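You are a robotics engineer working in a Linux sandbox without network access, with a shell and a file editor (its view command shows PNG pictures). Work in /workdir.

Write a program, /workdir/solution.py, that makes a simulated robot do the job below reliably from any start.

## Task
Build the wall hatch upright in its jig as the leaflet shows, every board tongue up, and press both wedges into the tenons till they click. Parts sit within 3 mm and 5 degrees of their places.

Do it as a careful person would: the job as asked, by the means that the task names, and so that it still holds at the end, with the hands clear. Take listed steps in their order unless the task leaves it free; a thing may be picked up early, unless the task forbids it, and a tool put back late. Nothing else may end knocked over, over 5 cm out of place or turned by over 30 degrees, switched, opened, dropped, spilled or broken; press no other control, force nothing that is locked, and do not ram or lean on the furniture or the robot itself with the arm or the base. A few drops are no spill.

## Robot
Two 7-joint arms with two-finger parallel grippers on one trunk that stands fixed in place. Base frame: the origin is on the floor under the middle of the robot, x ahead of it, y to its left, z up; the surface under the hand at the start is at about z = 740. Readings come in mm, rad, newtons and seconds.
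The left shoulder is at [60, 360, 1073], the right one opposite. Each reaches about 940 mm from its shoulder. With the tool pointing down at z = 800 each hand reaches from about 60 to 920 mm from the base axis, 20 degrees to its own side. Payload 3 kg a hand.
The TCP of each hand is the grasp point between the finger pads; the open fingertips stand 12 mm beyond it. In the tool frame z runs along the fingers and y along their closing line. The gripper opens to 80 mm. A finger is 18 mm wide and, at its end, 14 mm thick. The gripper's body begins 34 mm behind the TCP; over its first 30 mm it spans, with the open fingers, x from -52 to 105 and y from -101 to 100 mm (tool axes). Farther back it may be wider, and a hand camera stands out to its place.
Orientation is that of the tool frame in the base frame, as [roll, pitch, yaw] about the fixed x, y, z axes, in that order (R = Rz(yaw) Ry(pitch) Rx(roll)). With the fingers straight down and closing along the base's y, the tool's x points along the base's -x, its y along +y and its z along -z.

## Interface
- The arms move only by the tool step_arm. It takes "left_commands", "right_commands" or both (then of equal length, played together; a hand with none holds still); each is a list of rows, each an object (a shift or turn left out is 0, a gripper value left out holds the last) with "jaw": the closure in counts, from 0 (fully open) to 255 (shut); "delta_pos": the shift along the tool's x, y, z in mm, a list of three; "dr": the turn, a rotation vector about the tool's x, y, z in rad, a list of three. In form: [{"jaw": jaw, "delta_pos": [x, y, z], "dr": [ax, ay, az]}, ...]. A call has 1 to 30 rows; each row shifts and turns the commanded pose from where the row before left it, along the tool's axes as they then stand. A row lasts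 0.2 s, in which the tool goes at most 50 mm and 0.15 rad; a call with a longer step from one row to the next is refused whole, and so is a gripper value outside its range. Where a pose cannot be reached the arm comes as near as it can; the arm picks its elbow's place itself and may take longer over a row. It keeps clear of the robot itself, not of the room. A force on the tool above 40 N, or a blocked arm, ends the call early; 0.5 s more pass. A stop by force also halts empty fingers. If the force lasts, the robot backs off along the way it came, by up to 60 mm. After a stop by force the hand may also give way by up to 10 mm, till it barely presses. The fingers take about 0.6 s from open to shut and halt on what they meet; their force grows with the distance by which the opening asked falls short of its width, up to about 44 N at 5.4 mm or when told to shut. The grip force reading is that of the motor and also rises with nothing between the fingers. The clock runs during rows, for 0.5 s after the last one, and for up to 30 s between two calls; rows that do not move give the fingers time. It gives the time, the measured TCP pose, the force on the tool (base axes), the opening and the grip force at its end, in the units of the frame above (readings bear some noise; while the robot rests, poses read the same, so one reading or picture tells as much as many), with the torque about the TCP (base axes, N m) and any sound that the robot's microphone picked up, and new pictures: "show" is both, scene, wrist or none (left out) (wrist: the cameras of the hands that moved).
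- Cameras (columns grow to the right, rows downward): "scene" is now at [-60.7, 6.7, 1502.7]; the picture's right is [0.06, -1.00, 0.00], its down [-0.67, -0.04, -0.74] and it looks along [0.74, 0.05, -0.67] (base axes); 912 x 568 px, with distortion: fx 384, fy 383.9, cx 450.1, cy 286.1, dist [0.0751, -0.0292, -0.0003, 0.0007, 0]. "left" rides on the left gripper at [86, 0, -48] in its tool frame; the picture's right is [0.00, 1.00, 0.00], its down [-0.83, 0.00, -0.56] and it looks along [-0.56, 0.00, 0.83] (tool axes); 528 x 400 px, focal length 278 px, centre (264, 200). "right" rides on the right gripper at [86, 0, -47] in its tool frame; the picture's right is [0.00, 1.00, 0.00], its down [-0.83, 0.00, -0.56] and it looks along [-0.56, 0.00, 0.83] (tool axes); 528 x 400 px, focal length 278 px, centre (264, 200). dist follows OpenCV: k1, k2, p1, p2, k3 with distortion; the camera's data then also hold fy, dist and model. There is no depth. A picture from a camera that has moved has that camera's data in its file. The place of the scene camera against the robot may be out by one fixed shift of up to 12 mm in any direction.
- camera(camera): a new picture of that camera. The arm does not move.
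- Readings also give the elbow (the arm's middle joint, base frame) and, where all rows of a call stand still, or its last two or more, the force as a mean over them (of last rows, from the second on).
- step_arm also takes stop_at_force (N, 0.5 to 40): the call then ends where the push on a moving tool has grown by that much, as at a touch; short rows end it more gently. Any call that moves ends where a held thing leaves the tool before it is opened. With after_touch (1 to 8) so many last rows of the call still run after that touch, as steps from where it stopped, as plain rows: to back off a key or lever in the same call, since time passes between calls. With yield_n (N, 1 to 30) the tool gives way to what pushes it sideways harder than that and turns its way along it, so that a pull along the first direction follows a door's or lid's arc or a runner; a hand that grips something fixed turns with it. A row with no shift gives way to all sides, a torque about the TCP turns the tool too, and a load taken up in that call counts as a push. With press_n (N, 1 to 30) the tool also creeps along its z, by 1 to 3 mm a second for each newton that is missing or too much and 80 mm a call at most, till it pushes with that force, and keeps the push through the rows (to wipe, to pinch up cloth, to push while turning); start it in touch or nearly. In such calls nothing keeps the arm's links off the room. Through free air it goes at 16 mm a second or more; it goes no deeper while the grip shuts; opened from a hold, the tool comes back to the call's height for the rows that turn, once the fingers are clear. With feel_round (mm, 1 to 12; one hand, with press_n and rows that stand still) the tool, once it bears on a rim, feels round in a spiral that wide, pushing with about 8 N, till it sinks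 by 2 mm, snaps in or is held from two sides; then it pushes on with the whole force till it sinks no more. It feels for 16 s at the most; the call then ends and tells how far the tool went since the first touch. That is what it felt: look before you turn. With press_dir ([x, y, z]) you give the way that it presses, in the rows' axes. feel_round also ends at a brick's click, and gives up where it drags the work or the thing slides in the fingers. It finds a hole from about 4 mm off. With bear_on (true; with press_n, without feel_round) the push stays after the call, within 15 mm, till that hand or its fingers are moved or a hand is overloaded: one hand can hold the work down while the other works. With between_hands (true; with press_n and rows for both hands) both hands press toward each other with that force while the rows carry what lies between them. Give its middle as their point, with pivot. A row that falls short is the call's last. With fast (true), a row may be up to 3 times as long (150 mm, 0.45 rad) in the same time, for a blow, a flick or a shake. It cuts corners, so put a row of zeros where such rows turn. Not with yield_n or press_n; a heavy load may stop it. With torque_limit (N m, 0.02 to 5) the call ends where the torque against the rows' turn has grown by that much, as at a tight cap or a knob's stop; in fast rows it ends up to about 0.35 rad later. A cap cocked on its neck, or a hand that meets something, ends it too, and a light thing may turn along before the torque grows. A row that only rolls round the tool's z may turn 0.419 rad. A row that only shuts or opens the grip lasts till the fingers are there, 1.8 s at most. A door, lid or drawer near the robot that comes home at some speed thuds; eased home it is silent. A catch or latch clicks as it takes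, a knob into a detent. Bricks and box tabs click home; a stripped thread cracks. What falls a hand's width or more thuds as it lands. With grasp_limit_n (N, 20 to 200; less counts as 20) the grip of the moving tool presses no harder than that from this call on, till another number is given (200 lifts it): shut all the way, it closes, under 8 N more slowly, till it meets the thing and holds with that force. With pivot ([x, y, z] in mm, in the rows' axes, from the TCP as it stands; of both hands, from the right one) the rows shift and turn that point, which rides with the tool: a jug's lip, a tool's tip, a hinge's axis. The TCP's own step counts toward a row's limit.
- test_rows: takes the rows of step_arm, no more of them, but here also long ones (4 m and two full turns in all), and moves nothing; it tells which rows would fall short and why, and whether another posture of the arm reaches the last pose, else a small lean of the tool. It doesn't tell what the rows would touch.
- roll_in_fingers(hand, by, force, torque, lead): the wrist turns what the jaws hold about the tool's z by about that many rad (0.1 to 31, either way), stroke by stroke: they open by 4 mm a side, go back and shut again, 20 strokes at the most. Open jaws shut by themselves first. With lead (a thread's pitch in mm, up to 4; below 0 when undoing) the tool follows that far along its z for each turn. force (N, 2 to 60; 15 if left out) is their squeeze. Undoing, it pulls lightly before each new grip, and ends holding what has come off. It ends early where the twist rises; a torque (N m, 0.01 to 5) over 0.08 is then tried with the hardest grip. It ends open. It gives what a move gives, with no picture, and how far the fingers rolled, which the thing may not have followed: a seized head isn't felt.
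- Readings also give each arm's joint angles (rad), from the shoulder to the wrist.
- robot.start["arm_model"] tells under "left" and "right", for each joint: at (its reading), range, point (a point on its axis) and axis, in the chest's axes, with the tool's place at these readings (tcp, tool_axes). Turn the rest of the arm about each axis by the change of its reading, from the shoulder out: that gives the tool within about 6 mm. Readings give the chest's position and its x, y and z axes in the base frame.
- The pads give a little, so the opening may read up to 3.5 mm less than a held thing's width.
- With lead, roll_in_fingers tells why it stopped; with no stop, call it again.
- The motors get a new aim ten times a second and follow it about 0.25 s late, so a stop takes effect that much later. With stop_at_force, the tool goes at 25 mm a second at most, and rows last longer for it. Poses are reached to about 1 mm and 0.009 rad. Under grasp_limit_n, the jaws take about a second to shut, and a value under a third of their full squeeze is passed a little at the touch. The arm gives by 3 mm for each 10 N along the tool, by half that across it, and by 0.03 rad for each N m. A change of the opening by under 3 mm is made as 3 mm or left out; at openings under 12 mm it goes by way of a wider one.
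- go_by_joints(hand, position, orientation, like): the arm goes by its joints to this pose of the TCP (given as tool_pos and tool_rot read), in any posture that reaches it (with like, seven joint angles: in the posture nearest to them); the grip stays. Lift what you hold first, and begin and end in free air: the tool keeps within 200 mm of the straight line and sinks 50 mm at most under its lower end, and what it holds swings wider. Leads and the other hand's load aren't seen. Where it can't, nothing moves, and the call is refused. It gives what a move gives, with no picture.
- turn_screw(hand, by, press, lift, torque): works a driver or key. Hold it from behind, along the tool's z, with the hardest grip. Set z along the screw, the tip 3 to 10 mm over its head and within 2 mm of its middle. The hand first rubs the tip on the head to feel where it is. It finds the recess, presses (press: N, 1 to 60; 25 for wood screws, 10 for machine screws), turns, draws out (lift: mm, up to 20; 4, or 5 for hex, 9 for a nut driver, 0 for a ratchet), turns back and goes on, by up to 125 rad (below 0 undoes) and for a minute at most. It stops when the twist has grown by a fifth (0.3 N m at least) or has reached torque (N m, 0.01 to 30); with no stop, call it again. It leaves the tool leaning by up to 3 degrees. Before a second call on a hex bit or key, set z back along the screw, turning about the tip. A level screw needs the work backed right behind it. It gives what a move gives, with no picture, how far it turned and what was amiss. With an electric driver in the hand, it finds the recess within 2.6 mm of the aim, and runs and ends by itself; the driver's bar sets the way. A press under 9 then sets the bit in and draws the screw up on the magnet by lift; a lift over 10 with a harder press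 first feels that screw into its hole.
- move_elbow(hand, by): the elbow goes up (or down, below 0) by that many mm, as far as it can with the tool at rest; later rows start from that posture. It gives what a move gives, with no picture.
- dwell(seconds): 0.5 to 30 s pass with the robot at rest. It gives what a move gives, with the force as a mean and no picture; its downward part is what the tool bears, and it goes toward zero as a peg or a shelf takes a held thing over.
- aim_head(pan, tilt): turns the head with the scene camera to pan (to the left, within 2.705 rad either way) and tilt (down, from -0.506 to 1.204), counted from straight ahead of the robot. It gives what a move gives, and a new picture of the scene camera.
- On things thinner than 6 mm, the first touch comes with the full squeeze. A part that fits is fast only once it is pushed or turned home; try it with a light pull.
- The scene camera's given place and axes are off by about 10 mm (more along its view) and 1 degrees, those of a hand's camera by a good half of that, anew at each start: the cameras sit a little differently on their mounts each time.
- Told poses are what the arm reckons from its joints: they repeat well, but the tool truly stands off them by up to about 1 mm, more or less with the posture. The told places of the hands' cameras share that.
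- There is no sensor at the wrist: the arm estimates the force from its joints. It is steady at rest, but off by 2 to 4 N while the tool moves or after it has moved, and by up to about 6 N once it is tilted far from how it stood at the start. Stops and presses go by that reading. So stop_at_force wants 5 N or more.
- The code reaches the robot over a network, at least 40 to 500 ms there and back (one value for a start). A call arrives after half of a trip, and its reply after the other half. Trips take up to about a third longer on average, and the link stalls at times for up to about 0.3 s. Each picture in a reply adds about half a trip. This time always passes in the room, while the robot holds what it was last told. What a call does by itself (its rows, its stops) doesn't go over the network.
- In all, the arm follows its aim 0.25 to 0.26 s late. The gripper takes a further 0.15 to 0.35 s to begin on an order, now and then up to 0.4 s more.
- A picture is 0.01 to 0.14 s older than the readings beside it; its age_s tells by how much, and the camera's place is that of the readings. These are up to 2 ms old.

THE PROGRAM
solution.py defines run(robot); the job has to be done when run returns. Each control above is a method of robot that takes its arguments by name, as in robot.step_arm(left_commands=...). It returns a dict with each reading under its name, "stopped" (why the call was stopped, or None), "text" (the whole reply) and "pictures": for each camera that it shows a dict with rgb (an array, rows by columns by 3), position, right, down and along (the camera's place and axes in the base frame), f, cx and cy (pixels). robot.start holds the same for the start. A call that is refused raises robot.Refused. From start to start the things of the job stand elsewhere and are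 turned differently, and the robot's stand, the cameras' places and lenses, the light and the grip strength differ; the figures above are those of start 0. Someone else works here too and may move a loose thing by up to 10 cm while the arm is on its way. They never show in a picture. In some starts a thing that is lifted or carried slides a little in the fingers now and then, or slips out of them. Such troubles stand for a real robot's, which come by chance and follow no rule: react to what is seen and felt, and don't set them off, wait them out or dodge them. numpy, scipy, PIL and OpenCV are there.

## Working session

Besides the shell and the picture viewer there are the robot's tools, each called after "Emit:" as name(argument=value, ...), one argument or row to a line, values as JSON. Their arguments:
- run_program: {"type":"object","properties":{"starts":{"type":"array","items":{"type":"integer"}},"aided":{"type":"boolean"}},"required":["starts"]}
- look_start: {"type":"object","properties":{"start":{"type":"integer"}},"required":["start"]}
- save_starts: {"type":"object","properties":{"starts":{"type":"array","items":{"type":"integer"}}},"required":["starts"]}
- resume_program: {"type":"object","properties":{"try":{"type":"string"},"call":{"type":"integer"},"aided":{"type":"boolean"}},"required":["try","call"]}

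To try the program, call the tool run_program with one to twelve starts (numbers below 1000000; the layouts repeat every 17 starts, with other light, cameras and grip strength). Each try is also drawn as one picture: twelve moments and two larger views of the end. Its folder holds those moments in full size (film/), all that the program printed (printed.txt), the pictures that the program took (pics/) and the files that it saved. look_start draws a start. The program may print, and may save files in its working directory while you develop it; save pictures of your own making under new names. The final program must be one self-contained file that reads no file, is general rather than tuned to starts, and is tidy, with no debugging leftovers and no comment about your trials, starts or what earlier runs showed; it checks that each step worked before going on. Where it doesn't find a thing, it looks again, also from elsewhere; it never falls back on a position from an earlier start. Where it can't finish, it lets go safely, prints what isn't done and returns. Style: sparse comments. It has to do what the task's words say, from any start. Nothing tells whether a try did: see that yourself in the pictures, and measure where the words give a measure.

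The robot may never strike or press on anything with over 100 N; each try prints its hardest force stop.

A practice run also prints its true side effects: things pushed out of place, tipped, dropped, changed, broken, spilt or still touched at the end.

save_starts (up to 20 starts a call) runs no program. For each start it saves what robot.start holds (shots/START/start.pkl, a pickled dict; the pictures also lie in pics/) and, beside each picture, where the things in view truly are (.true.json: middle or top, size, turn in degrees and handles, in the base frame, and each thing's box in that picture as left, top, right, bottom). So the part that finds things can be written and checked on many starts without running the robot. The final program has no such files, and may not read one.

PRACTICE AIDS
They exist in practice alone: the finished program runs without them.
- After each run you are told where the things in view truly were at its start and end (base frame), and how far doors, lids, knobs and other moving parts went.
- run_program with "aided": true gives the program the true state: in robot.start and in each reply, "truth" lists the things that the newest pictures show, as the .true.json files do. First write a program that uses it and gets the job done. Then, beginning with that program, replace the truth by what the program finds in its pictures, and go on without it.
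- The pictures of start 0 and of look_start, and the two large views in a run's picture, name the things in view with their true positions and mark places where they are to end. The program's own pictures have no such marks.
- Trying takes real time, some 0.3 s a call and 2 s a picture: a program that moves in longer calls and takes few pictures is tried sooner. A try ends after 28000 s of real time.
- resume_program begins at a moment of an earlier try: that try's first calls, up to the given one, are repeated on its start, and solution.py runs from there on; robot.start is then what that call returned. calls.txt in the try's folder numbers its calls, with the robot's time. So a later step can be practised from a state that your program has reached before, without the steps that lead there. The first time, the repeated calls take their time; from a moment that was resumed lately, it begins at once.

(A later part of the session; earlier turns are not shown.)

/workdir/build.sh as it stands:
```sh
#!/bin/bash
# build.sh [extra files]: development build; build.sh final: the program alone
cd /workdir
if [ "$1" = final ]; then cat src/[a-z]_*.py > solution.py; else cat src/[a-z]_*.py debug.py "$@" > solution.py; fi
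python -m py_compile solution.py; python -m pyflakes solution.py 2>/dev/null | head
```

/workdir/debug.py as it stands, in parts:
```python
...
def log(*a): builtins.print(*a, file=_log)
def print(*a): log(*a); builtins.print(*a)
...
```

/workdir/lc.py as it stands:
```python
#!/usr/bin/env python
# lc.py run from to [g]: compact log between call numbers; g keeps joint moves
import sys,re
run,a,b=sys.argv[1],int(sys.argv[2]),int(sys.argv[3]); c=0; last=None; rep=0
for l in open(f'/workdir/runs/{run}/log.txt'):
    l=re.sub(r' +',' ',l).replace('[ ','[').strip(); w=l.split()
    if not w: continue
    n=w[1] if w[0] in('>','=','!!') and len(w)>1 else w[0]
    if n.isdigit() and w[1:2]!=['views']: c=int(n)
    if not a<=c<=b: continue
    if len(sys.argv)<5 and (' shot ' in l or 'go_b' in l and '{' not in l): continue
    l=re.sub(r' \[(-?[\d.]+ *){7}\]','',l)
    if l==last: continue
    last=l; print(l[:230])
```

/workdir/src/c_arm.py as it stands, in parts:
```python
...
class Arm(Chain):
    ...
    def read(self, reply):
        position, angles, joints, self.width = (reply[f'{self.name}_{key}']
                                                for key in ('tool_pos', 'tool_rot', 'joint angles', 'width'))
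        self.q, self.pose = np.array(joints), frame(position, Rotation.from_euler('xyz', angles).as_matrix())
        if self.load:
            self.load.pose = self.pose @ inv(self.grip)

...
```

View /workdir/v/leaflets.png

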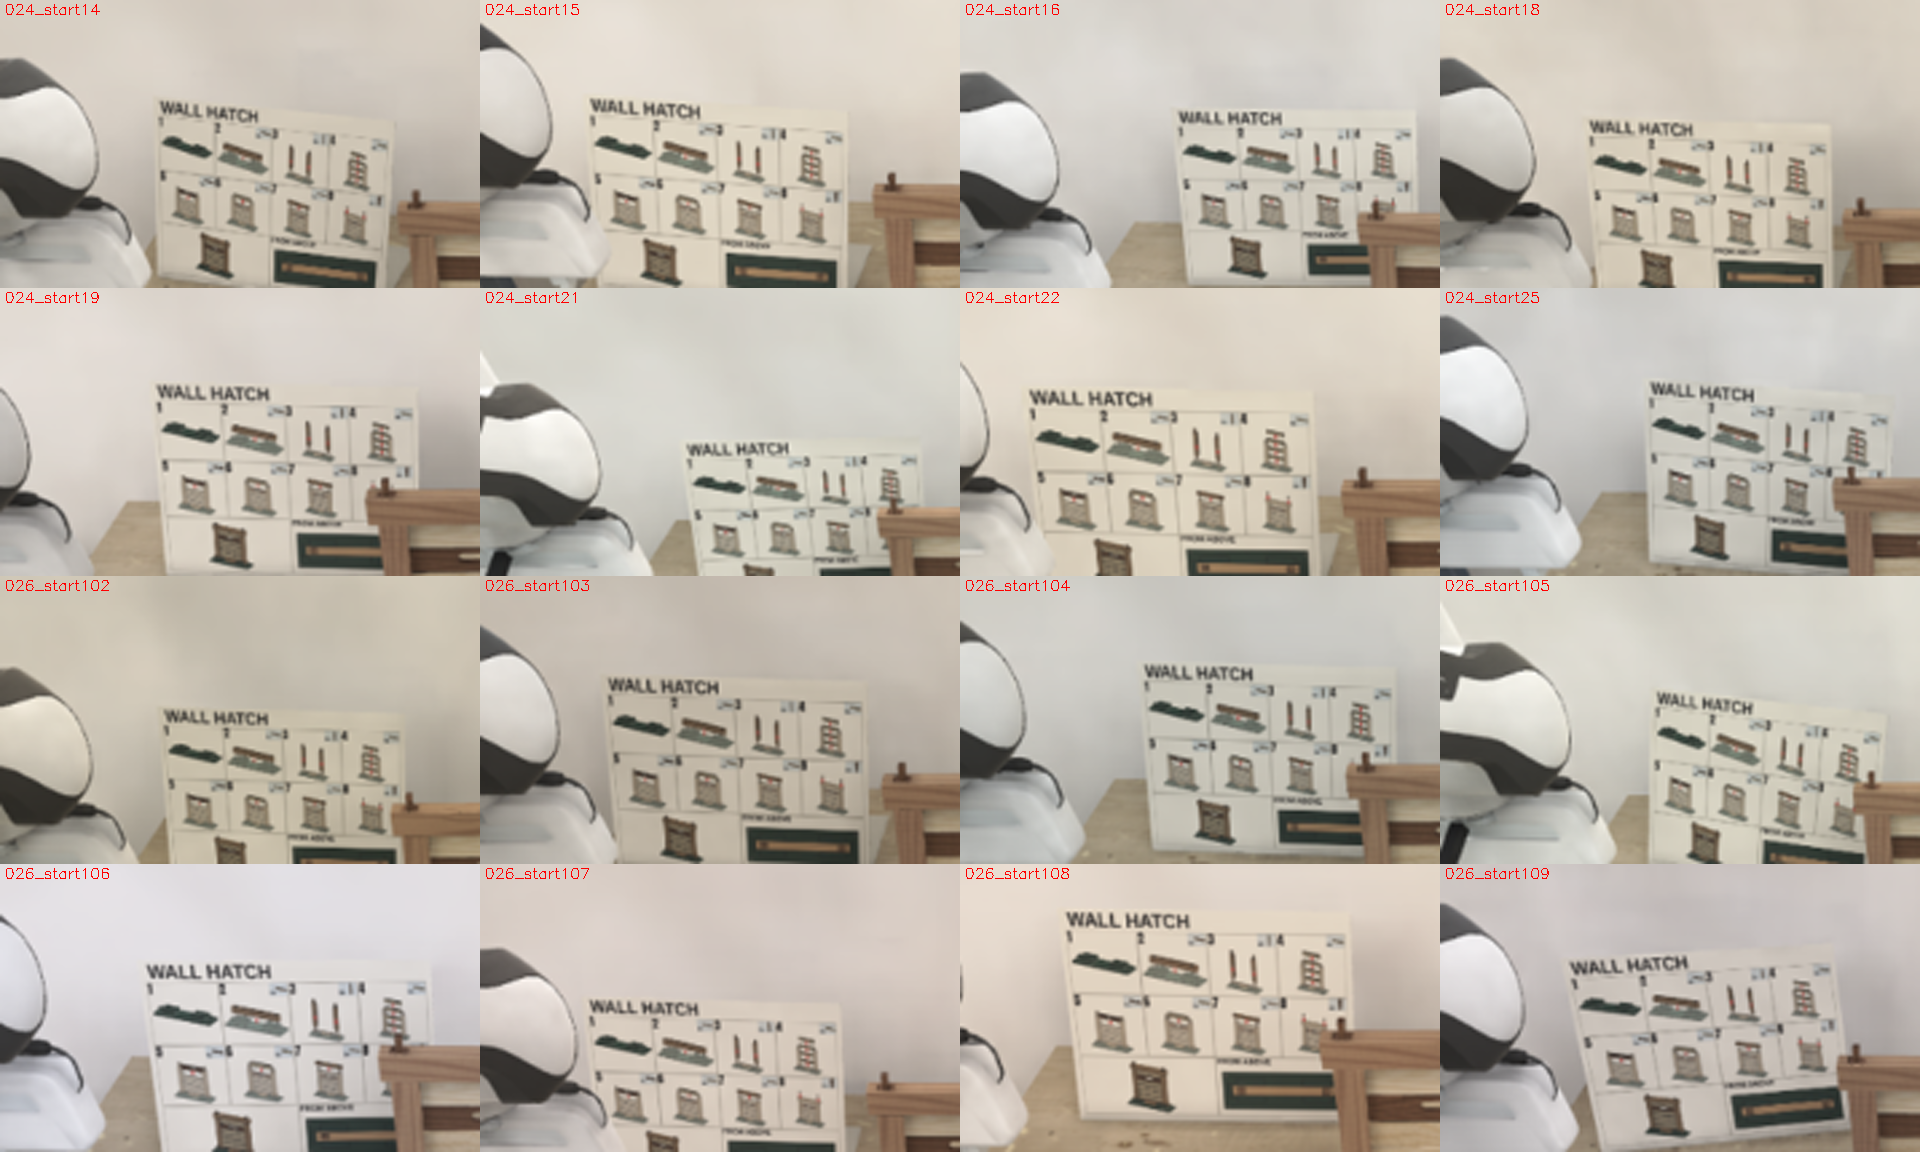

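```bash
cd /workdir && for r in 102 105 107 108; do echo == $r; grep -B3 '^!!' runs/026_start$r/log.txt | sed 's/  */ /g' | cut -c1-300; done; ./lc.py 026_start108 72 82; ./lc.py 026_start109 74 83;  ./lc.py 026_start108 508 518
```

```text
== 102
 61 133.2 l step [780.9, 204.6, 762.9] w 34.8 [1.0, -1.3, 0.0] [ 0.26 0.94 -0.05 1.5 0.02 0.53 0.13] 
 62 134.4 l step [780.9, 204.6, 762.9] w 25.6 [1.0, -1.1, -0.1] [ 0.26 0.94 -0.05 1.5 0.02 0.53 0.13] 
 63 136.2 l step [780.6, 204.7, 817.7] w 0.0 [0.2, -1.1, -0.5] [ 0.26 0.83 -0.05 1.54 0.02 0.59 0.13] {'stopped in row 6 (left hand)': 'the held thing left the tool; the commanded pose is now the measured one'}
!! 63 grasp Lost lost track of a tongued rail
--
REFUSED go_by_joints it found no way there; nothing moved
 462 878.0 l step [881.5, 365.4, 1003.9] w 25.6 [0.9, 0.9, -0.9] [-0.05 0.76 0.04 1.23 0.09 0.76 -0.84] 
 463 879.6 l step [887.9, 349.4, 1033.2] w 0.0 [0.3, 0.9, 0.6] [-0.01 0.77 0.01 1.15 0.16 0.84 -0.54] {'heard': 'thud', 'stopped in row 5 (left hand)': 'the held thing left the tool; the commanded pose is now the measured one'}
!! 463 insert Lost lost track of a grooved rail
== 105
 in hand change [ 1.9 -0.2 -0.5 -0. -0.1 0.1] grooved rail[752. 450. 811.4] 0.3s
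> 434 insert left top rail . [0. 0. 0.] 0
 435 987.0 l go_b [777.9, 345.8, 923.2] w 0.0 [-0.1, -1.1, 0.6] [-0.29 0.6 0.34 1.71 -0.15 0.64 -1.91] {'stopped (left hand)': 'the held thing left the tool; the commanded pose is now the measured one'}
!! 435 insert Lost lost track of a grooved rail
== 107
> 120 check_pick left stile[777.6 323.9 753.5]
 121 shot left
 1 views stile[776.6 326.9 753.2] E(-32 0.20 0.27 0.03)
!! 121 check_pick Lost lost track of a stile
== 108
 121 220.2 l step [788.1, 353.6, 756.6] w 42.7 [2.1, 1.5, 1.9] [ 0.05 1. -0.06 1.36 0.07 0.79 0.03] 
 122 221.4 l step [788.1, 353.6, 756.7] w 33.8 [2.1, 1.6, 1.8] [ 0.05 1. -0.06 1.36 0.07 0.79 0.03] 
 123 223.0 l step [787.8, 353.5, 810.9] w 0.0 [0.8, 1.2, 0.6] [ 0.06 0.89 -0.06 1.4 0.07 0.85 0.04] {'stopped in row 6 (left hand)': 'the held thing left the tool; the commanded pose is now the measured one'}
!! 123 grasp Lost lost track of a stile
--
 in hand change [ 0.5 0.1 1.3 -0.4 -0.1 -0.1] slotted board[ 744.4 -305.7 820.7] 0.7s
> 344 insert right board 5 . [0. 0. 0.] 0
 345 615.7 r go_b [751.1, -320.6, 887.0] w 0.0 [-1.9, -0.7, 0.4] [ 0.16 0.71 -0.06 1.49 -0.25 1.06 -0.85] {'stopped (right hand)': 'the held thing left the tool; the commanded pose is now the measured one'}
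!! 345 insert Lost lost track of a slotted board
--
 369 660.0 r go_b [668.6, -251.7, 912.6] w 40.5 [-1.4, -1.5, -0.8] [ 0.37 0.34 -0.19 2.14 -0.34 0.43 -1.19] 
 370 662.0 r go_b [665.5, -135.7, 950.2] w 40.5 [0.4, 0.6, -0.4] [ 0.72 0.34 -0.4 2.11 -1.25 0.28 -1.17] 
 371 663.4 r go_b [663.3, -54.6, 930.6] w 0.0 [0.3, -0.6, 1.4] [ 0.68 0.43 -0.25 2.01 -1.07 0.26 -1.29] {'stopped (right hand)': 'the held thing left the tool; the commanded pose is now the measured one'}
!! 371 hand_over Lost lost track of a slotted board
3 views tongued rail[785. 0.2 812.8] E(710 0.65 0.63 0.97)
in hand change tongued rail[785. 0.2 812.8] 1.9s
76 148.7 l step [785.3, 25.0, 818.5] w 25.9 [1.4, 0.2, -1.5]
77 150.1 l step [785.5, 24.4, 804.6] w 25.9 [1.2, 0.1, 0.0]
78 151.4 l step [785.4, 24.4, 797.2] w 25.9 [0.7, 0.6, 0.0] {'stopped in row 2 (left hand)': "the force on the tool changed by as much as was asked; the commanded pose now lies on the row's line, as far along as the tool got"}
= 78 lower left 788.5 9 -> 8.7
79 155.9 l step [784.9, 24.6, 774.7] w 25.9 [2.6, 0.1, 1.5] {'the left tool went since the first touch': [-0.4, -0.5, -8.1], 'stopped in row 3 (left hand)': 'it sank and bears again, or is held from two sides; the commanded pose i
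= 79 lower left 788.5 9 -> -13.8
> 79 measure left [[jig[785. -0.2 746.1]]] {'stay': True}
2 views tongued rail[785.2 -0.6 768.4] E(501 0.72 0.65 0.93)
in hand change tongued rail[785.2 -0.6 768.4] 0.3s
82 157.6 l step [785.3, 24.6, 774.7] w 25.9 [0.4, 1.1, 6.2]
= 82 lower left 771.8 16 -> 2.9
= 82 enter left bottom rail 774.8 0 -> True
3 views tongued rail[786.3 -2.6 813.7] E(798 0.65 0.70 0.94)
in hand change tongued rail[786.3 -2.6 813.7] 3.8s
77 161.7 l step [785.9, 26.1, 819.4] w 25.7 [1.1, -0.8, -1.9]
78 163.1 l step [785.8, 26.2, 805.2] w 25.7 [-1.0, 0.1, -1.5]
79 164.4 l step [785.5, 25.8, 799.6] w 25.7 [-1.2, -0.7, -1.4] {'stopped in row 1 (left hand)': "the force on the tool changed by as much as was asked; the commanded pose now lies on the row's line, as far along as the tool got"}
= 79 lower left 789.1 9 -> 10.5
80 168.2 l step [785.2, 25.4, 775.5] w 25.7 [-1.0, -1.2, 0.5] {'the left tool went since the first touch': [-0.4, -0.1, -23.9], 'stopped in row 3 (left hand)': 'it sank and bears again, or is held from two sides; the commanded pos
= 80 lower left 789.1 9 -> -13.6
> 80 measure left [[jig[785.7 -1. 746.4]]] {'stay': True}
2 views tongued rail[785.7 -0.6 768.9] E(474 0.67 0.58 0.93)
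in hand change tongued rail[785.7 -0.6 768.9] 0.3s
83 170.1 l step [785.3, 25.2, 775.5] w 25.7 [-2.2, 0.3, 4.4]
= 83 lower left 772.4 16 -> 3.1
= 83 enter left bottom rail 775.4 0 -> True
3 views grooved rail[786.3 -0.6 1071.8] E(731 0.70 0.72 0.98)
in hand change grooved rail[786.3 -0.6 1071.8] 1.9s
512 915.0 l step [783.7, 25.9, 1078.7] w 25.9 [1.9, 1.3, 0.4]
513 916.3 l step [783.9, 26.0, 1065.1] w 25.9 [0.9, 1.5, 0.6]
514 917.8 l step [784.3, 26.8, 1052.4] w 25.7 [0.2, 0.7, 6.1]
= 514 lower left 1049.2 9 -> 3.2
515 934.8 l step [787.6, 27.2, 1050.4] w 25.9 [2.1, 1.3, 6.5] {'the left tool went since the first touch': [3.2, 0.4, -2.1]}
516 935.9 l step [787.5, 27.2, 1050.4] w 25.9 [1.9, 1.2, 8.9]
= 516 lower left 1049.2 9 -> 1.2
> 516 measure left [[stile[785.4 111.8 894.6] stile[784.7 -112.2 894.6]]] {'stay': True}
2 views grooved rail[787.4 0.1 1044.8] E(423 0.70 0.67 1.00)
in hand change grooved rail[787.4 0.1 1044.8] 0.2s
= 518 enter left top rail 1027.2 0 -> False
```

Emit:
run_program(
  starts=[110,111,112,113,114,115,116,117],
)

```text
start 110: the program ran to its end; ended at 956 s after 545 calls; force stops 0; side effects: none; picture: runs/027_start110/film.png
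truly, at the start (base frame, mm): tongued rail middle [787.0, 197.0, 760.0], turned 1.0 degrees; grooved rail middle [809.0, 436.0, 757.0], turned 7.0 degrees; grooved stile middle [791.0, 263.0, 753.0], turned -84.0 degrees; grooved stile middle [778.0, 352.0, 753.0], turned -85.0 degrees; pale hatch board middle [645.0, -305.0, 769.0], turned -90.0 degrees; pale hatch board middle [695.0, -305.0, 769.0], turned -90.0 degrees; pale hatch board middle [795.0, -305.0, 769.0], turned -90.0 degrees; pale hatch board middle [845.0, -305.0, 769.0], turned -90.0 degrees; slotted hatch board middle [745.0, -305.0, 769.0], turned -90.0 degrees; pale hatch board middle [895.0, -305.0, 769.0], turned -90.0 degrees; tenon wedge middle [660.0, 25.0, 765.0], turned -90.0 degrees; tenon wedge middle [660.0, -25.0, 765.0], turned -90.0 degrees
truly, at the end (base frame, mm): tongued rail middle [785.0, -1.0, 772.0], turned -90.0 degrees; grooved rail middle [785.0, -1.0, 1020.0], turned -90.0 degrees; grooved stile middle [786.0, -113.0, 897.0], turned 90.0 degrees; grooved stile middle [786.0, 111.0, 897.0], turned -90.0 degrees; pale hatch board middle [785.0, 0.0, 843.0], turned 90.0 degrees; pale hatch board middle [785.0, 0.0, 807.0], turned 90.0 degrees; pale hatch board middle [786.0, 0.0, 879.0], turned 90.0 degrees; pale hatch board middle [785.0, -1.0, 915.0], turned -90.0 degrees; slotted hatch board middle [786.0, 0.0, 951.0], turned 90.0 degrees; pale hatch board middle [786.0, -1.0, 987.0], turned -90.0 degrees; tenon wedge middle [786.0, 115.0, 1036.0], turned -90.0 degrees; tenon wedge middle [786.0, -117.0, 1036.0], turned -90.0 degrees
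The hatch is built and both wedges have clicked.
calls 543 clock 956.0 cpu 210

start 111: the program ran to its end; ended at 1011 s after 552 calls; force stops 0; side effects: none; picture: runs/027_start111/film.png
truly, at the start (base frame, mm): tongued rail middle [788.0, 226.0, 760.0], turned -1.0 degrees; grooved rail middle [778.0, 432.0, 757.0], turned 11.0 degrees; grooved stile middle [787.0, 281.0, 753.0], turned -92.0 degrees; grooved stile middle [757.0, 337.0, 753.0], turned -89.0 degrees; pale hatch board middle [645.0, -305.0, 769.0], turned -90.0 degrees; pale hatch board middle [695.0, -305.0, 769.0], turned -90.0 degrees; pale hatch board middle [795.0, -305.0, 769.0], turned -90.0 degrees; pale hatch board middle [845.0, -305.0, 769.0], turned -90.0 degrees; slotted hatch board middle [745.0, -305.0, 769.0], turned -90.0 degrees; pale hatch board middle [895.0, -305.0, 769.0], turned -90.0 degrees; tenon wedge middle [660.0, 25.0, 765.0], turned -90.0 degrees; tenon wedge middle [660.0, -25.0, 765.0], turned -90.0 degrees
truly, at the end (base frame, mm): tongued rail middle [785.0, 0.0, 772.0], turned -90.0 degrees; grooved rail middle [785.0, 0.0, 1020.0], turned -90.0 degrees; grooved stile middle [785.0, -112.0, 896.0], turned 90.0 degrees; grooved stile middle [785.0, 112.0, 896.0], turned -90.0 degrees; pale hatch board middle [785.0, 0.0, 843.0], turned 90.0 degrees; pale hatch board middle [785.0, -1.0, 807.0], turned 90.0 degrees; pale hatch board middle [785.0, -1.0, 879.0], turned 90.0 degrees; pale hatch board middle [785.0, -1.0, 915.0], turned -90.0 degrees; slotted hatch board middle [785.0, 0.0, 951.0], turned 90.0 degrees; pale hatch board middle [785.0, -1.0, 987.0], turned -90.0 degrees; tenon wedge middle [785.0, 116.0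, 1036.0], turned -90.0 degrees; tenon wedge middle [785.0, -116.0, 1036.0], turned -90.0 degrees
The hatch is built and both wedges have clicked.
calls 549 clock 1010.8 cpu 185 100:check_pick:lost stile

start 112: the program ran to its end; ended at 1131 s after 552 calls; force stops 0; side effects: none; picture: runs/027_start112/film.png
truly, at the start (base frame, mm): tongued rail middle [734.0, 207.0, 760.0], turned 4.0 degrees; grooved rail middle [780.0, 441.0, 757.0], turned -17.0 degrees; grooved stile middle [733.0, 277.0, 753.0], turned -87.0 degrees; grooved stile middle [738.0, 346.0, 753.0], turned -90.0 degrees; pale hatch board middle [645.0, -305.0, 769.0], turned -90.0 degrees; pale hatch board middle [695.0, -305.0, 769.0], turned -90.0 degrees; pale hatch board middle [795.0, -305.0, 769.0], turned -90.0 degrees; pale hatch board middle [845.0, -305.0, 769.0], turned -90.0 degrees; slotted hatch board middle [745.0, -305.0, 769.0], turned -90.0 degrees; pale hatch board middle [895.0, -305.0, 769.0], turned -90.0 degrees; tenon wedge middle [660.0, 25.0, 765.0], turned -90.0 degrees; tenon wedge middle [660.0, -25.0, 765.0], turned -90.0 degrees
truly, at the end (base frame, mm): tongued rail middle [785.0, -1.0, 772.0], turned -90.0 degrees; grooved rail middle [785.0, 0.0, 1020.0], turned -90.0 degrees; grooved stile middle [785.0, 112.0, 896.0], turned -89.0 degrees; grooved stile middle [785.0, -112.0, 896.0], turned 90.0 degrees; pale hatch board middle [785.0, 0.0, 843.0], turned 90.0 degrees; pale hatch board middle [785.0, 0.0, 807.0], turned 90.0 degrees; pale hatch board middle [785.0, 0.0, 879.0], turned 90.0 degrees; pale hatch board middle [785.0, 0.0, 915.0], turned -90.0 degrees; slotted hatch board middle [785.0, 0.0, 951.0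], turned 90.0 degrees; pale hatch board middle [785.0, -1.0, 987.0], turned -90.0 degrees; tenon wedge middle [785.0, 116.0, 1036.0], turned -90.0 degrees; tenon wedge middle [785.0, -116.0, 1036.0], turned -90.0 degrees
The hatch is built and both wedges have clicked.
calls 551 clock 1130.5 cpu 192 424:insert:lost grooved rail

start 113: the program ran to its end; ended at 1132 s after 624 calls; force stops 0; side effects: none; picture: runs/027_start113/film.png
truly, at the start (base frame, mm): tongued rail middle [748.0, 196.0, 760.0], turned -1.0 degrees; grooved rail middle [740.0, 424.0, 757.0], turned -4.0 degrees; grooved stile middle [760.0, 269.0, 753.0], turned -94.0 degrees; grooved stile middle [740.0, 342.0, 753.0], turned -87.0 degrees; pale hatch board middle [645.0, -305.0, 769.0], turned -90.0 degrees; pale hatch board middle [695.0, -305.0, 769.0], turned -90.0 degrees; pale hatch board middle [795.0, -305.0, 769.0], turned -90.0 degrees; pale hatch board middle [845.0, -305.0, 769.0], turned -90.0 degrees; slotted hatch board middle [745.0, -305.0, 769.0], turned -90.0 degrees; pale hatch board middle [895.0, -305.0, 769.0], turned -90.0 degrees; tenon wedge middle [660.0, 25.0, 765.0], turned -90.0 degrees; tenon wedge middle [660.0, -25.0, 765.0], turned -90.0 degrees
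truly, at the end (base frame, mm): tongued rail middle [785.0, 0.0, 772.0], turned -90.0 degrees; grooved rail middle [785.0, 0.0, 1020.0], turned -90.0 degrees; grooved stile middle [785.0, -112.0, 897.0], turned 90.0 degrees; grooved stile middle [785.0, 112.0, 897.0], turned -90.0 degrees; pale hatch board middle [785.0, 0.0, 843.0], turned 90.0 degrees; pale hatch board middle [785.0, 0.0, 807.0], turned 90.0 degrees; pale hatch board middle [785.0, 0.0, 879.0], turned 90.0 degrees; pale hatch board middle [785.0, 0.0, 915.0], turned -90.0 degrees; slotted hatch board middle [785.0, 0.0, 951.0], turned 90.0 degrees; pale hatch board middle [785.0, 0.0, 987.0], turned -90.0 degrees; tenon wedge middle [785.0, 116.0, 1036.0], turned -90.0 degrees; tenon wedge middle [785.0, -116.0, 1036.0], turned -90.0 degrees
The hatch is built and both wedges have clicked.
calls 622 clock 1132.3 cpu 233 129:check_pick:lost stile; 469:insert:lost grooved rail; 602:feel wedge

start 114: the program ran to its end; ended at 1341 s after 701 calls; force stops 0; side effects: none; picture: runs/027_start114/film.png
truly, at the start (base frame, mm): tongued rail middle [810.0, 206.0, 760.0], turned 3.0 degrees; grooved rail middle [747.0, 406.0, 757.0], turned 2.0 degrees; grooved stile middle [756.0, 269.0, 753.0], turned -93.0 degrees; grooved stile middle [765.0, 334.0, 753.0], turned -89.0 degrees; pale hatch board middle [645.0, -305.0, 769.0], turned -90.0 degrees; pale hatch board middle [695.0, -305.0, 769.0], turned -90.0 degrees; pale hatch board middle [795.0, -305.0, 769.0], turned -90.0 degrees; pale hatch board middle [845.0, -305.0, 769.0], turned -90.0 degrees; slotted hatch board middle [745.0, -305.0, 769.0], turned -90.0 degrees; pale hatch board middle [895.0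, -305.0, 769.0], turned -90.0 degrees; tenon wedge middle [660.0, 25.0, 765.0], turned -90.0 degrees; tenon wedge middle [660.0, -25.0, 765.0], turned -90.0 degrees
truly, at the end (base frame, mm): tongued rail middle [785.0, -1.0, 772.0], turned 90.0 degrees; grooved rail middle [785.0, -1.0, 1020.0], turned -90.0 degrees; grooved stile middle [786.0, 111.0, 896.0], turned -90.0 degrees; grooved stile middle [785.0, -112.0, 896.0], turned 90.0 degrees; pale hatch board middle [785.0, -1.0, 879.0], turned 90.0 degrees; pale hatch board middle [785.0, -1.0, 915.0], turned 90.0 degrees; pale hatch board middle [785.0, 0.0, 807.0], turned -90.0 degrees; pale hatch board middle [785.0, -1.0, 843.0], turned -90.0 degrees; slotted hatch board middle [785.0, 0.0, 951.0], turned 90.0 degrees; pale hatch board middle [785.0, -1.0, 987.0], turned -90.0 degrees; tenon wedge middle [786.0, 115.0, 1036.0], turned -90.0 degrees; tenon wedge middle [785.0, -116.0, 1036.0], turned -89.0 degrees
The hatch is built and both wedges have clicked.
calls 700 clock 1340.7 cpu 269 143:grasp:lost stile; 247:grasp:lost pale board; 536:insert:lost grooved rail

start 115: the program ran to its end; ended at 1038 s after 541 calls; force stops 0; side effects: none; picture: runs/027_start115/film.png
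truly, at the start (base frame, mm): tongued rail middle [765.0, 216.0, 760.0], turned 2.0 degrees; grooved rail middle [736.0, 433.0, 757.0], turned -6.0 degrees; grooved stile middle [785.0, 280.0, 753.0], turned -91.0 degrees; grooved stile middle [765.0, 346.0, 753.0], turned -92.0 degrees; pale hatch board middle [645.0, -305.0, 769.0], turned -90.0 degrees; pale hatch board middle [695.0, -305.0, 769.0], turned -90.0 degrees; pale hatch board middle [795.0, -305.0, 769.0], turned -90.0 degrees; pale hatch board middle [845.0, -305.0, 769.0], turned -90.0 degrees; slotted hatch board middle [745.0, -305.0, 769.0], turned -90.0 degrees; pale hatch board middle [895.0, -305.0, 769.0], turned -90.0 degrees; tenon wedge middle [660.0, 25.0, 765.0], turned -90.0 degrees; tenon wedge middle [660.0, -25.0, 765.0], turned -90.0 degrees
truly, at the end (base frame, mm): tongued rail middle [785.0, 0.0, 772.0], turned -90.0 degrees; grooved rail middle [785.0, 0.0, 1020.0], turned 90.0 degrees; grooved stile middle [785.0, -112.0, 896.0], turned 90.0 degrees; grooved stile middle [785.0, 112.0, 896.0], turned -90.0 degrees; pale hatch board middle [785.0, 0.0, 843.0], turned 90.0 degrees; pale hatch board middle [785.0, 0.0, 807.0], turned 90.0 degrees; pale hatch board middle [785.0, 0.0, 879.0], turned 90.0 degrees; pale hatch board middle [785.0, 0.0, 915.0], turned -90.0 degrees; slotted hatch board middle [785.0, 0.0, 951.0], turned 90.0 degrees; pale hatch board middle [785.0, 0.0, 987.0], turned -90.0 degrees; tenon wedge middle [785.0, 116.0, 1036.0], turned -90.0 degrees; tenon wedge middle [785.0, -116.0, 1036.0], turned -91.0 degrees
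The hatch is built and both wedges have clicked.
calls 540 clock 1037.9 cpu 208

start 116: the program ran to its end; ended at 1051 s after 577 calls; force stops 0; side effects: none; picture: runs/027_start116/film.png
truly, at the start (base frame, mm): tongued rail middle [762.0, 212.0, 760.0], turned -6.0 degrees; grooved rail middle [726.0, 425.0, 757.0], turned -1.0 degrees; grooved stile middle [766.0, 284.0, 753.0], turned -88.0 degrees; grooved stile middle [814.0, 367.0, 753.0], turned -90.0 degrees; pale hatch board middle [645.0, -305.0, 769.0], turned -90.0 degrees; pale hatch board middle [695.0, -305.0, 769.0], turned -90.0 degrees; pale hatch board middle [795.0, -305.0, 769.0], turned -90.0 degrees; pale hatch board middle [845.0, -305.0, 769.0], turned -90.0 degrees; slotted hatch board middle [745.0, -305.0, 769.0], turned -90.0 degrees; pale hatch board middle [895.0, -305.0, 769.0], turned -90.0 degrees; tenon wedge middle [660.0, 25.0, 765.0], turned -90.0 degrees; tenon wedge middle [660.0, -25.0, 765.0], turned -90.0 degrees
truly, at the end (base frame, mm): tongued rail middle [785.0, 0.0, 772.0], turned -90.0 degrees; grooved rail middle [785.0, 0.0, 1020.0], turned 90.0 degrees; grooved stile middle [785.0, 111.0, 896.0], turned -90.0 degrees; grooved stile middle [785.0, -112.0, 896.0], turned 90.0 degrees; pale hatch board middle [785.0, 0.0, 843.0], turned 90.0 degrees; pale hatch board middle [785.0, -1.0, 807.0], turned 90.0 degrees; pale hatch board middle [785.0, -1.0, 879.0], turned 90.0 degrees; pale hatch board middle [785.0, 0.0, 915.0], turned -90.0 degrees; slotted hatch board middle [785.0, 0.0, 951.0], turned -90.0 degrees; pale hatch board middle [785.0, -1.0, 987.0], turned -90.0 degrees; tenon wedge middle [785.0, 115.0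, 1036.0], turned -90.0 degrees; tenon wedge middle [785.0, -116.0, 1036.0], turned -91.0 degrees
The hatch is built and both wedges have clicked.
calls 576 clock 1051.3 cpu 210 82:feel tongued rail; 104:insert:lost stile; 371:grasp:lost slotted board

start 117: the program ran to its end; ended at 1163 s after 606 calls; force stops 0; side effects: none; picture: runs/027_start117/film.png
truly, at the start (base frame, mm): tongued rail middle [742.0, 217.0, 760.0], turned 3.0 degrees; grooved rail middle [751.0, 427.0, 757.0], turned 15.0 degrees; grooved stile middle [764.0, 282.0, 753.0], turned -90.0 degrees; grooved stile middle [764.0, 346.0, 753.0], turned -90.0 degrees; pale hatch board middle [645.0, -305.0, 769.0], turned -90.0 degrees; pale hatch board middle [695.0, -305.0, 769.0], turned -90.0 degrees; pale hatch board middle [795.0, -305.0, 769.0], turned -90.0 degrees; pale hatch board middle [845.0, -305.0, 769.0], turned -90.0 degrees; slotted hatch board middle [745.0, -305.0, 769.0], turned -90.0 degrees; pale hatch board middle [895.0, -305.0, 769.0], turned -90.0 degrees; tenon wedge middle [660.0, 25.0, 765.0], turned -90.0 degrees; tenon wedge middle [660.0, -25.0, 765.0], turned -90.0 degrees
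truly, at the end (base frame, mm): tongued rail middle [785.0, 0.0, 772.0], turned -90.0 degrees; grooved rail middle [785.0, 0.0, 1020.0], turned -90.0 degrees; grooved stile middle [785.0, 112.0, 896.0], turned -90.0 degrees; grooved stile middle [785.0, -111.0, 896.0], turned 90.0 degrees; pale hatch board middle [785.0, 1.0, 843.0], turned 90.0 degrees; pale hatch board middle [785.0, 1.0, 807.0], turned 90.0 degrees; pale hatch board middle [785.0, 0.0, 879.0], turned 90.0 degrees; pale hatch board middle [785.0, 0.0, 915.0], turned 90.0 degrees; slotted hatch board middle [785.0, 0.0, 951.0], turned -90.0 degrees; pale hatch board middle [785.0, 0.0, 987.0], turned -90.0 degrees; tenon wedge middle [785.0, 116.0, 1036.0], turned -89.0 degrees; tenon wedge middle [785.0, -115.0, 1036.0], turned -90.0 degrees
The hatch is built and both wedges have clicked.
calls 605 clock 1163.1 cpu 224 113:feel stile; 294:grasp:lost pale board; 320:grasp:lost pale board; 379:grasp:lost slotted board
```

```bash
cd /workdir; for r in 026_start102:463 026_start105:435 027_start112:424 027_start113:469 027_start114:536; do n=${r#*:}; d=${r%:*}; echo == $d; ./lc.py $d $((n-14)) $((n)) g | cut -c1-200 | tail -16; grep FOUND runs/$d/log.txt | tail -1 | cut -c1-200; done
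```

```text
== 026_start102
455 863.0 r go_b [707.5, 85.3, 1097.0] w 23.2 [0.9, 1.4, 0.9]
456 865.4 r go_b [702.5, 161.8, 989.4] w 23.2 [0.4, 2.5, -0.5]
457 867.6 r go_b [627.9, 195.8, 915.5] w 23.2 [2.5, 0.8, 1.3]
458 868.6 r go_b [610.5, 199.5, 892.9] w 23.2 [2.4, 1.5, -1.5]
459 870.2 r step [610.4, 199.8, 892.4] w 80.0 [2.1, 0.8, -1.8]
460 shot right
2 views grooved rail[800. 441.1 810.7] E(266 0.63 0.63 1.00)
in hand change grooved rail[800. 441.1 810.7] 1.2s
> 460 insert left top rail . [0. 0. 0.] 0
461 876.3 l go_b [873.2, 381.0, 974.1] w 25.6 [1.4, 0.3, -1.5]
REFUSED go_by_joints it found no way there; nothing moved
462 878.0 l step [881.5, 365.4, 1003.9] w 25.6 [0.9, 0.9, -0.9]
463 879.6 l step [887.9, 349.4, 1033.2] w 0.0 [0.3, 0.9, 0.6] {'heard': 'thud', 'stopped in row 5 (left hand)': 'the held thing left the tool; the commanded pose is now the measured one'}
!! 463 insert Lost lost track of a grooved rail
> 463 search [top rail]
> 463 look_round 330
  FOUND grooved rail[936.2 319.6 756.6] span [-0.35  0.94 -0.  ] up [ 0. -0.  1.] None
== 026_start105
427 967.8 l step [725.9, 454.6, 763.1] w 35.0 [0.6, -0.1, -0.6]
428 969.4 l step [725.9, 454.4, 762.9] w 25.8 [0.5, -0.7, -0.1]
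429 971.5 l step [725.7, 454.3, 817.8] w 25.8 [0.6, 0.1, -1.3]
> 429 measure left [] {}
430 shot left
431 975.9 r go_b [603.1, -72.7, 1034.7] w 23.2 [4.2, 1.7, -1.7]
432 978.7 r go_b [516.7, 202.0, 924.6] w 23.2 [6.2, 0.9, -2.3]
433 980.5 r step [516.9, 201.7, 924.7] w 79.8 [6.2, 0.8, -2.4]
434 shot right
2 views grooved rail[752. 450. 811.4] E(243 0.66 0.66 1.00)
in hand change grooved rail[752. 450. 811.4] 0.3s
> 434 insert left top rail . [0. 0. 0.] 0
435 987.0 l go_b [777.9, 345.8, 923.2] w 0.0 [-0.1, -1.1, 0.6] {'stopped (left hand)': 'the held thing left the tool; the commanded pose is now the measured one'}
!! 435 insert Lost lost track of a grooved rail
> 435 search [top rail]
> 435 look_round 330
  FOUND grooved rail[812.1 325.8 757.5] span [ 0.68  0.73 -0.  ] up [-0. -0. -1.] None
== 027_start112
420 868.8 l step [730.5, 454.8, 771.0] w 35.5 [-1.0, 1.9, 1.8]
421 870.1 l step [730.5, 454.7, 771.1] w 25.5 [-0.3, 1.3, 0.7]
422 872.1 l step [730.0, 454.9, 825.8] w 25.5 [-0.7, -0.1, -2.7]
> 422 measure left [] {}
423 shot left
1 views grooved rail[778.3 439.9 812.4] E(89 0.45 0.36 1.00)
1 views grooved rail[516.8 517.7 807.7] E(0 nan nan nan)
1 views grooved rail[518.3 518.1 814.4] E(0 nan nan nan)
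1 views grooved rail[841.6 417.6 940.8] E(5 nan 0.34 nan)
1 views grooved rail[854.5 415.5 944. ] E(9 nan 0.48 nan)
in hand change grooved rail[778.3 439.9 812.4] 0.6s
> 423 insert left top rail . [0. 0. 0.] 0
424 875.9 l go_b [783.1, 348.4, 883.9] w 0.0 [-0.4, 1.7, -1.1] {'stopped (left hand)': 'the held thing left the tool; the commanded pose is now the measured one'}
!! 424 insert Lost lost track of a grooved rail
> 424 search [top rail]
> 424 look_round 330
  FOUND grooved rail[799.2 334.1 756.1] span [ 0.68 -0.73  0.  ] up [0. 0. 1.] None
== 027_start113
> 460 measure left [] {}
461 shot left
462 846.5 r go_b [745.4, 24.6, 1045.6] w 23.2 [-1.4, -2.1, -1.7]
463 848.7 r go_b [656.3, 212.9, 1062.6] w 23.2 [-6.2, 0.7, -1.0]
464 849.9 r go_b [640.2, 226.1, 931.7] w 23.2 [-6.4, 1.5, -1.9]
465 851.2 r step [639.9, 226.2, 932.2] w 79.9 [-6.0, 2.0, -0.7]
466 shot right
2 views grooved rail[739.8 425.6 811. ] E(226 0.55 0.65 0.98)
in hand change grooved rail[739.8 425.6 811. ] 1.0s
> 466 insert left top rail . [0. 0. 0.] 0
467 853.3 r go_b [670.2, -99.0, 1031.9] w 79.9 [-2.8, 0.3, 0.2]
468 855.0 r go_b [501.7, -430.3, 1070.2] w 79.9 [-0.8, -0.2, -2.1]
469 858.1 l go_b [806.3, 284.3, 1030.8] w 0.0 [-1.7, 0.2, -6.5] {'stopped (left hand)': 'the held thing left the tool; the commanded pose is now the measured one'}
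!! 469 insert Lost lost track of a grooved rail
> 469 search [top rail]
> 469 look_round 330
  FOUND grooved rail[880.8 206.1 758.8] span [ 0.97  0.24 -0.03] up [ 0.99 -0.03 -0.15] None
== 027_start114
528 1014.5 l step [722.0, 405.7, 763.0] w 34.9 [-2.0, 0.1, 0.6]
529 1016.2 l step [722.0, 405.6, 763.3] w 25.8 [-1.8, -0.7, 0.5]
530 1018.1 l step [722.4, 405.6, 818.5] w 25.8 [-0.4, -1.4, -1.7]
> 530 measure left [] {}
531 shot left
532 1021.3 r go_b [730.8, 66.2, 1051.4] w 23.7 [-0.9, -0.9, -0.2]
533 1024.1 r go_b [568.3, 148.7, 940.3] w 23.7 [-1.2, -1.9, -0.6]
534 1025.6 r step [568.4, 148.3, 940.2] w 79.5 [-1.6, 1.0, -2.0]
535 shot right
2 views grooved rail[747.8 406.7 811.9] E(221 0.61 0.72 1.00)
in hand change grooved rail[747.8 406.7 811.9] 1.3s
> 535 insert left top rail . [0. 0. 0.] 0
536 1030.8 l go_b [749.2, 407.2, 841.9] w 0.0 [0.1, -1.4, 0.3] {'stopped (left hand)': 'the held thing left the tool; the commanded pose is now the measured one'}
!! 536 insert Lost lost track of a grooved rail
> 536 search [top rail]
> 536 look_round 330
  FOUND grooved rail[758.7 391.5 753.2] span [-0.96 -0.29 -0.  ] up [ 1. -0. -0.] None
```

```bash
cd /workdir && python - <<'E'
import re,glob,collections
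# every natural slip: part, seconds since the grip shut, stage
rows=[]; held=collections.Counter()
for f in sorted(glob.glob('runs/02[67]*/log.txt')):
    t=0;t0=None;name=None;L=open(f).read().split('\n')
    for i,l in enumerate(L):
        w=l.split()
        if len(w)>3 and w[0].isdigit() and w[2] in('l','r'): t=float(w[1])
        m=re.match(r'> \d+ check_pick \w+ (.*?)\[',l)
        if m: name=m[1]; t0=t; held[name]+=1
        if 'left the tool' in l: rows.append((f[5:17],w[0],name,round(t-t0,1),w[3]))
for r in rows: print(r)
print(held)
E
```

```text
('026_start102', '63', 'tongued rail', 7.4, 'step')
('026_start102', '463', 'grooved rail', 26.3, 'step')
('026_start105', '435', 'grooved rail', 25.5, 'go_b')
('026_start108', '123', 'stile', 7.1, 'step')
('026_start108', '345', 'slotted board', 13.3, 'go_b')
('026_start108', '371', 'slotted board', 18.2, 'go_b')
('027_start112', '424', 'grooved rail', 12.1, 'go_b')
('027_start113', '469', 'grooved rail', 21.0, 'go_b')
('027_start114', '143', 'stile', 7.3, 'step')
('027_start114', '247', 'pale board', 7.7, 'step')
('027_start114', '536', 'grooved rail', 20.8, 'go_b')
('027_start116', '104', 'stile', 11.0, 'go_b')
('027_start116', '371', 'slotted board', 7.2, 'step')
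('027_start117', '294', 'pale board', 9.4, 'step')
('027_start117', '379', 'slotted board', 7.3, 'step')
Counter({'pale board': 83, 'stile': 38, 'wedge': 32, 'grooved rail': 21, 'slotted board': 20, 'tongued rail': 17})
```

```bash
cd /workdir && cp -r src src_final && ./build.sh final && wc -l solution.py && grep -nE "open\(|pickle|truth|print\(|import |^ *#" solution.py && tail -18 solution.py && md5sum solution.py
```

```text
1990 solution.py
5:import collections
6:import contextlib
7:import functools
8:import itertools
10:import cv2
11:import numpy as np
12:from numpy.linalg import inv, norm
13:from scipy.spatial.transform import Rotation
36:# ---------------------------------------------------------------- geometry
127:# ---------------------------------------------------------------- shapes
135:# Log ratios red / green and green / blue, less those of the bench top, with their tolerances.
342:# ---------------------------------------------------------------- arms
536:# ---------------------------------------------------------------- fitting shapes to pictures
759:# ---------------------------------------------------------------- finding things
1011:# ---------------------------------------------------------------- planning
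1446:# ---------------------------------------------------------------- looking
1712:# ---------------------------------------------------------------- the job
1987:        print(f'Stopped, {reason}. Not done: {", ".join(undone)}.')
1989:        print('The hatch is built and both wedges have clicked.')
                    self.put_down(arm)
        for arm in self.arms:
            with contextlib.suppress(Trouble):
                self.park(arm)


def run(robot):
    job = Job(robot)
    try:
        job.survey()
        for step in job.steps:
            job.fill(step)
    except (Trouble, Unfinishable, robot.Refused) as reason:
        undone = [seat.name for step in job.steps for seat in step if seat.name not in job.placed]
        print(f'Stopped, {reason}. Not done: {", ".join(undone)}.')
    else:
        print('The hatch is built and both wedges have clicked.')
    job.let_go()
c0d6306fe94c64b5a9f3bd5b6b458db8  solution.py
```

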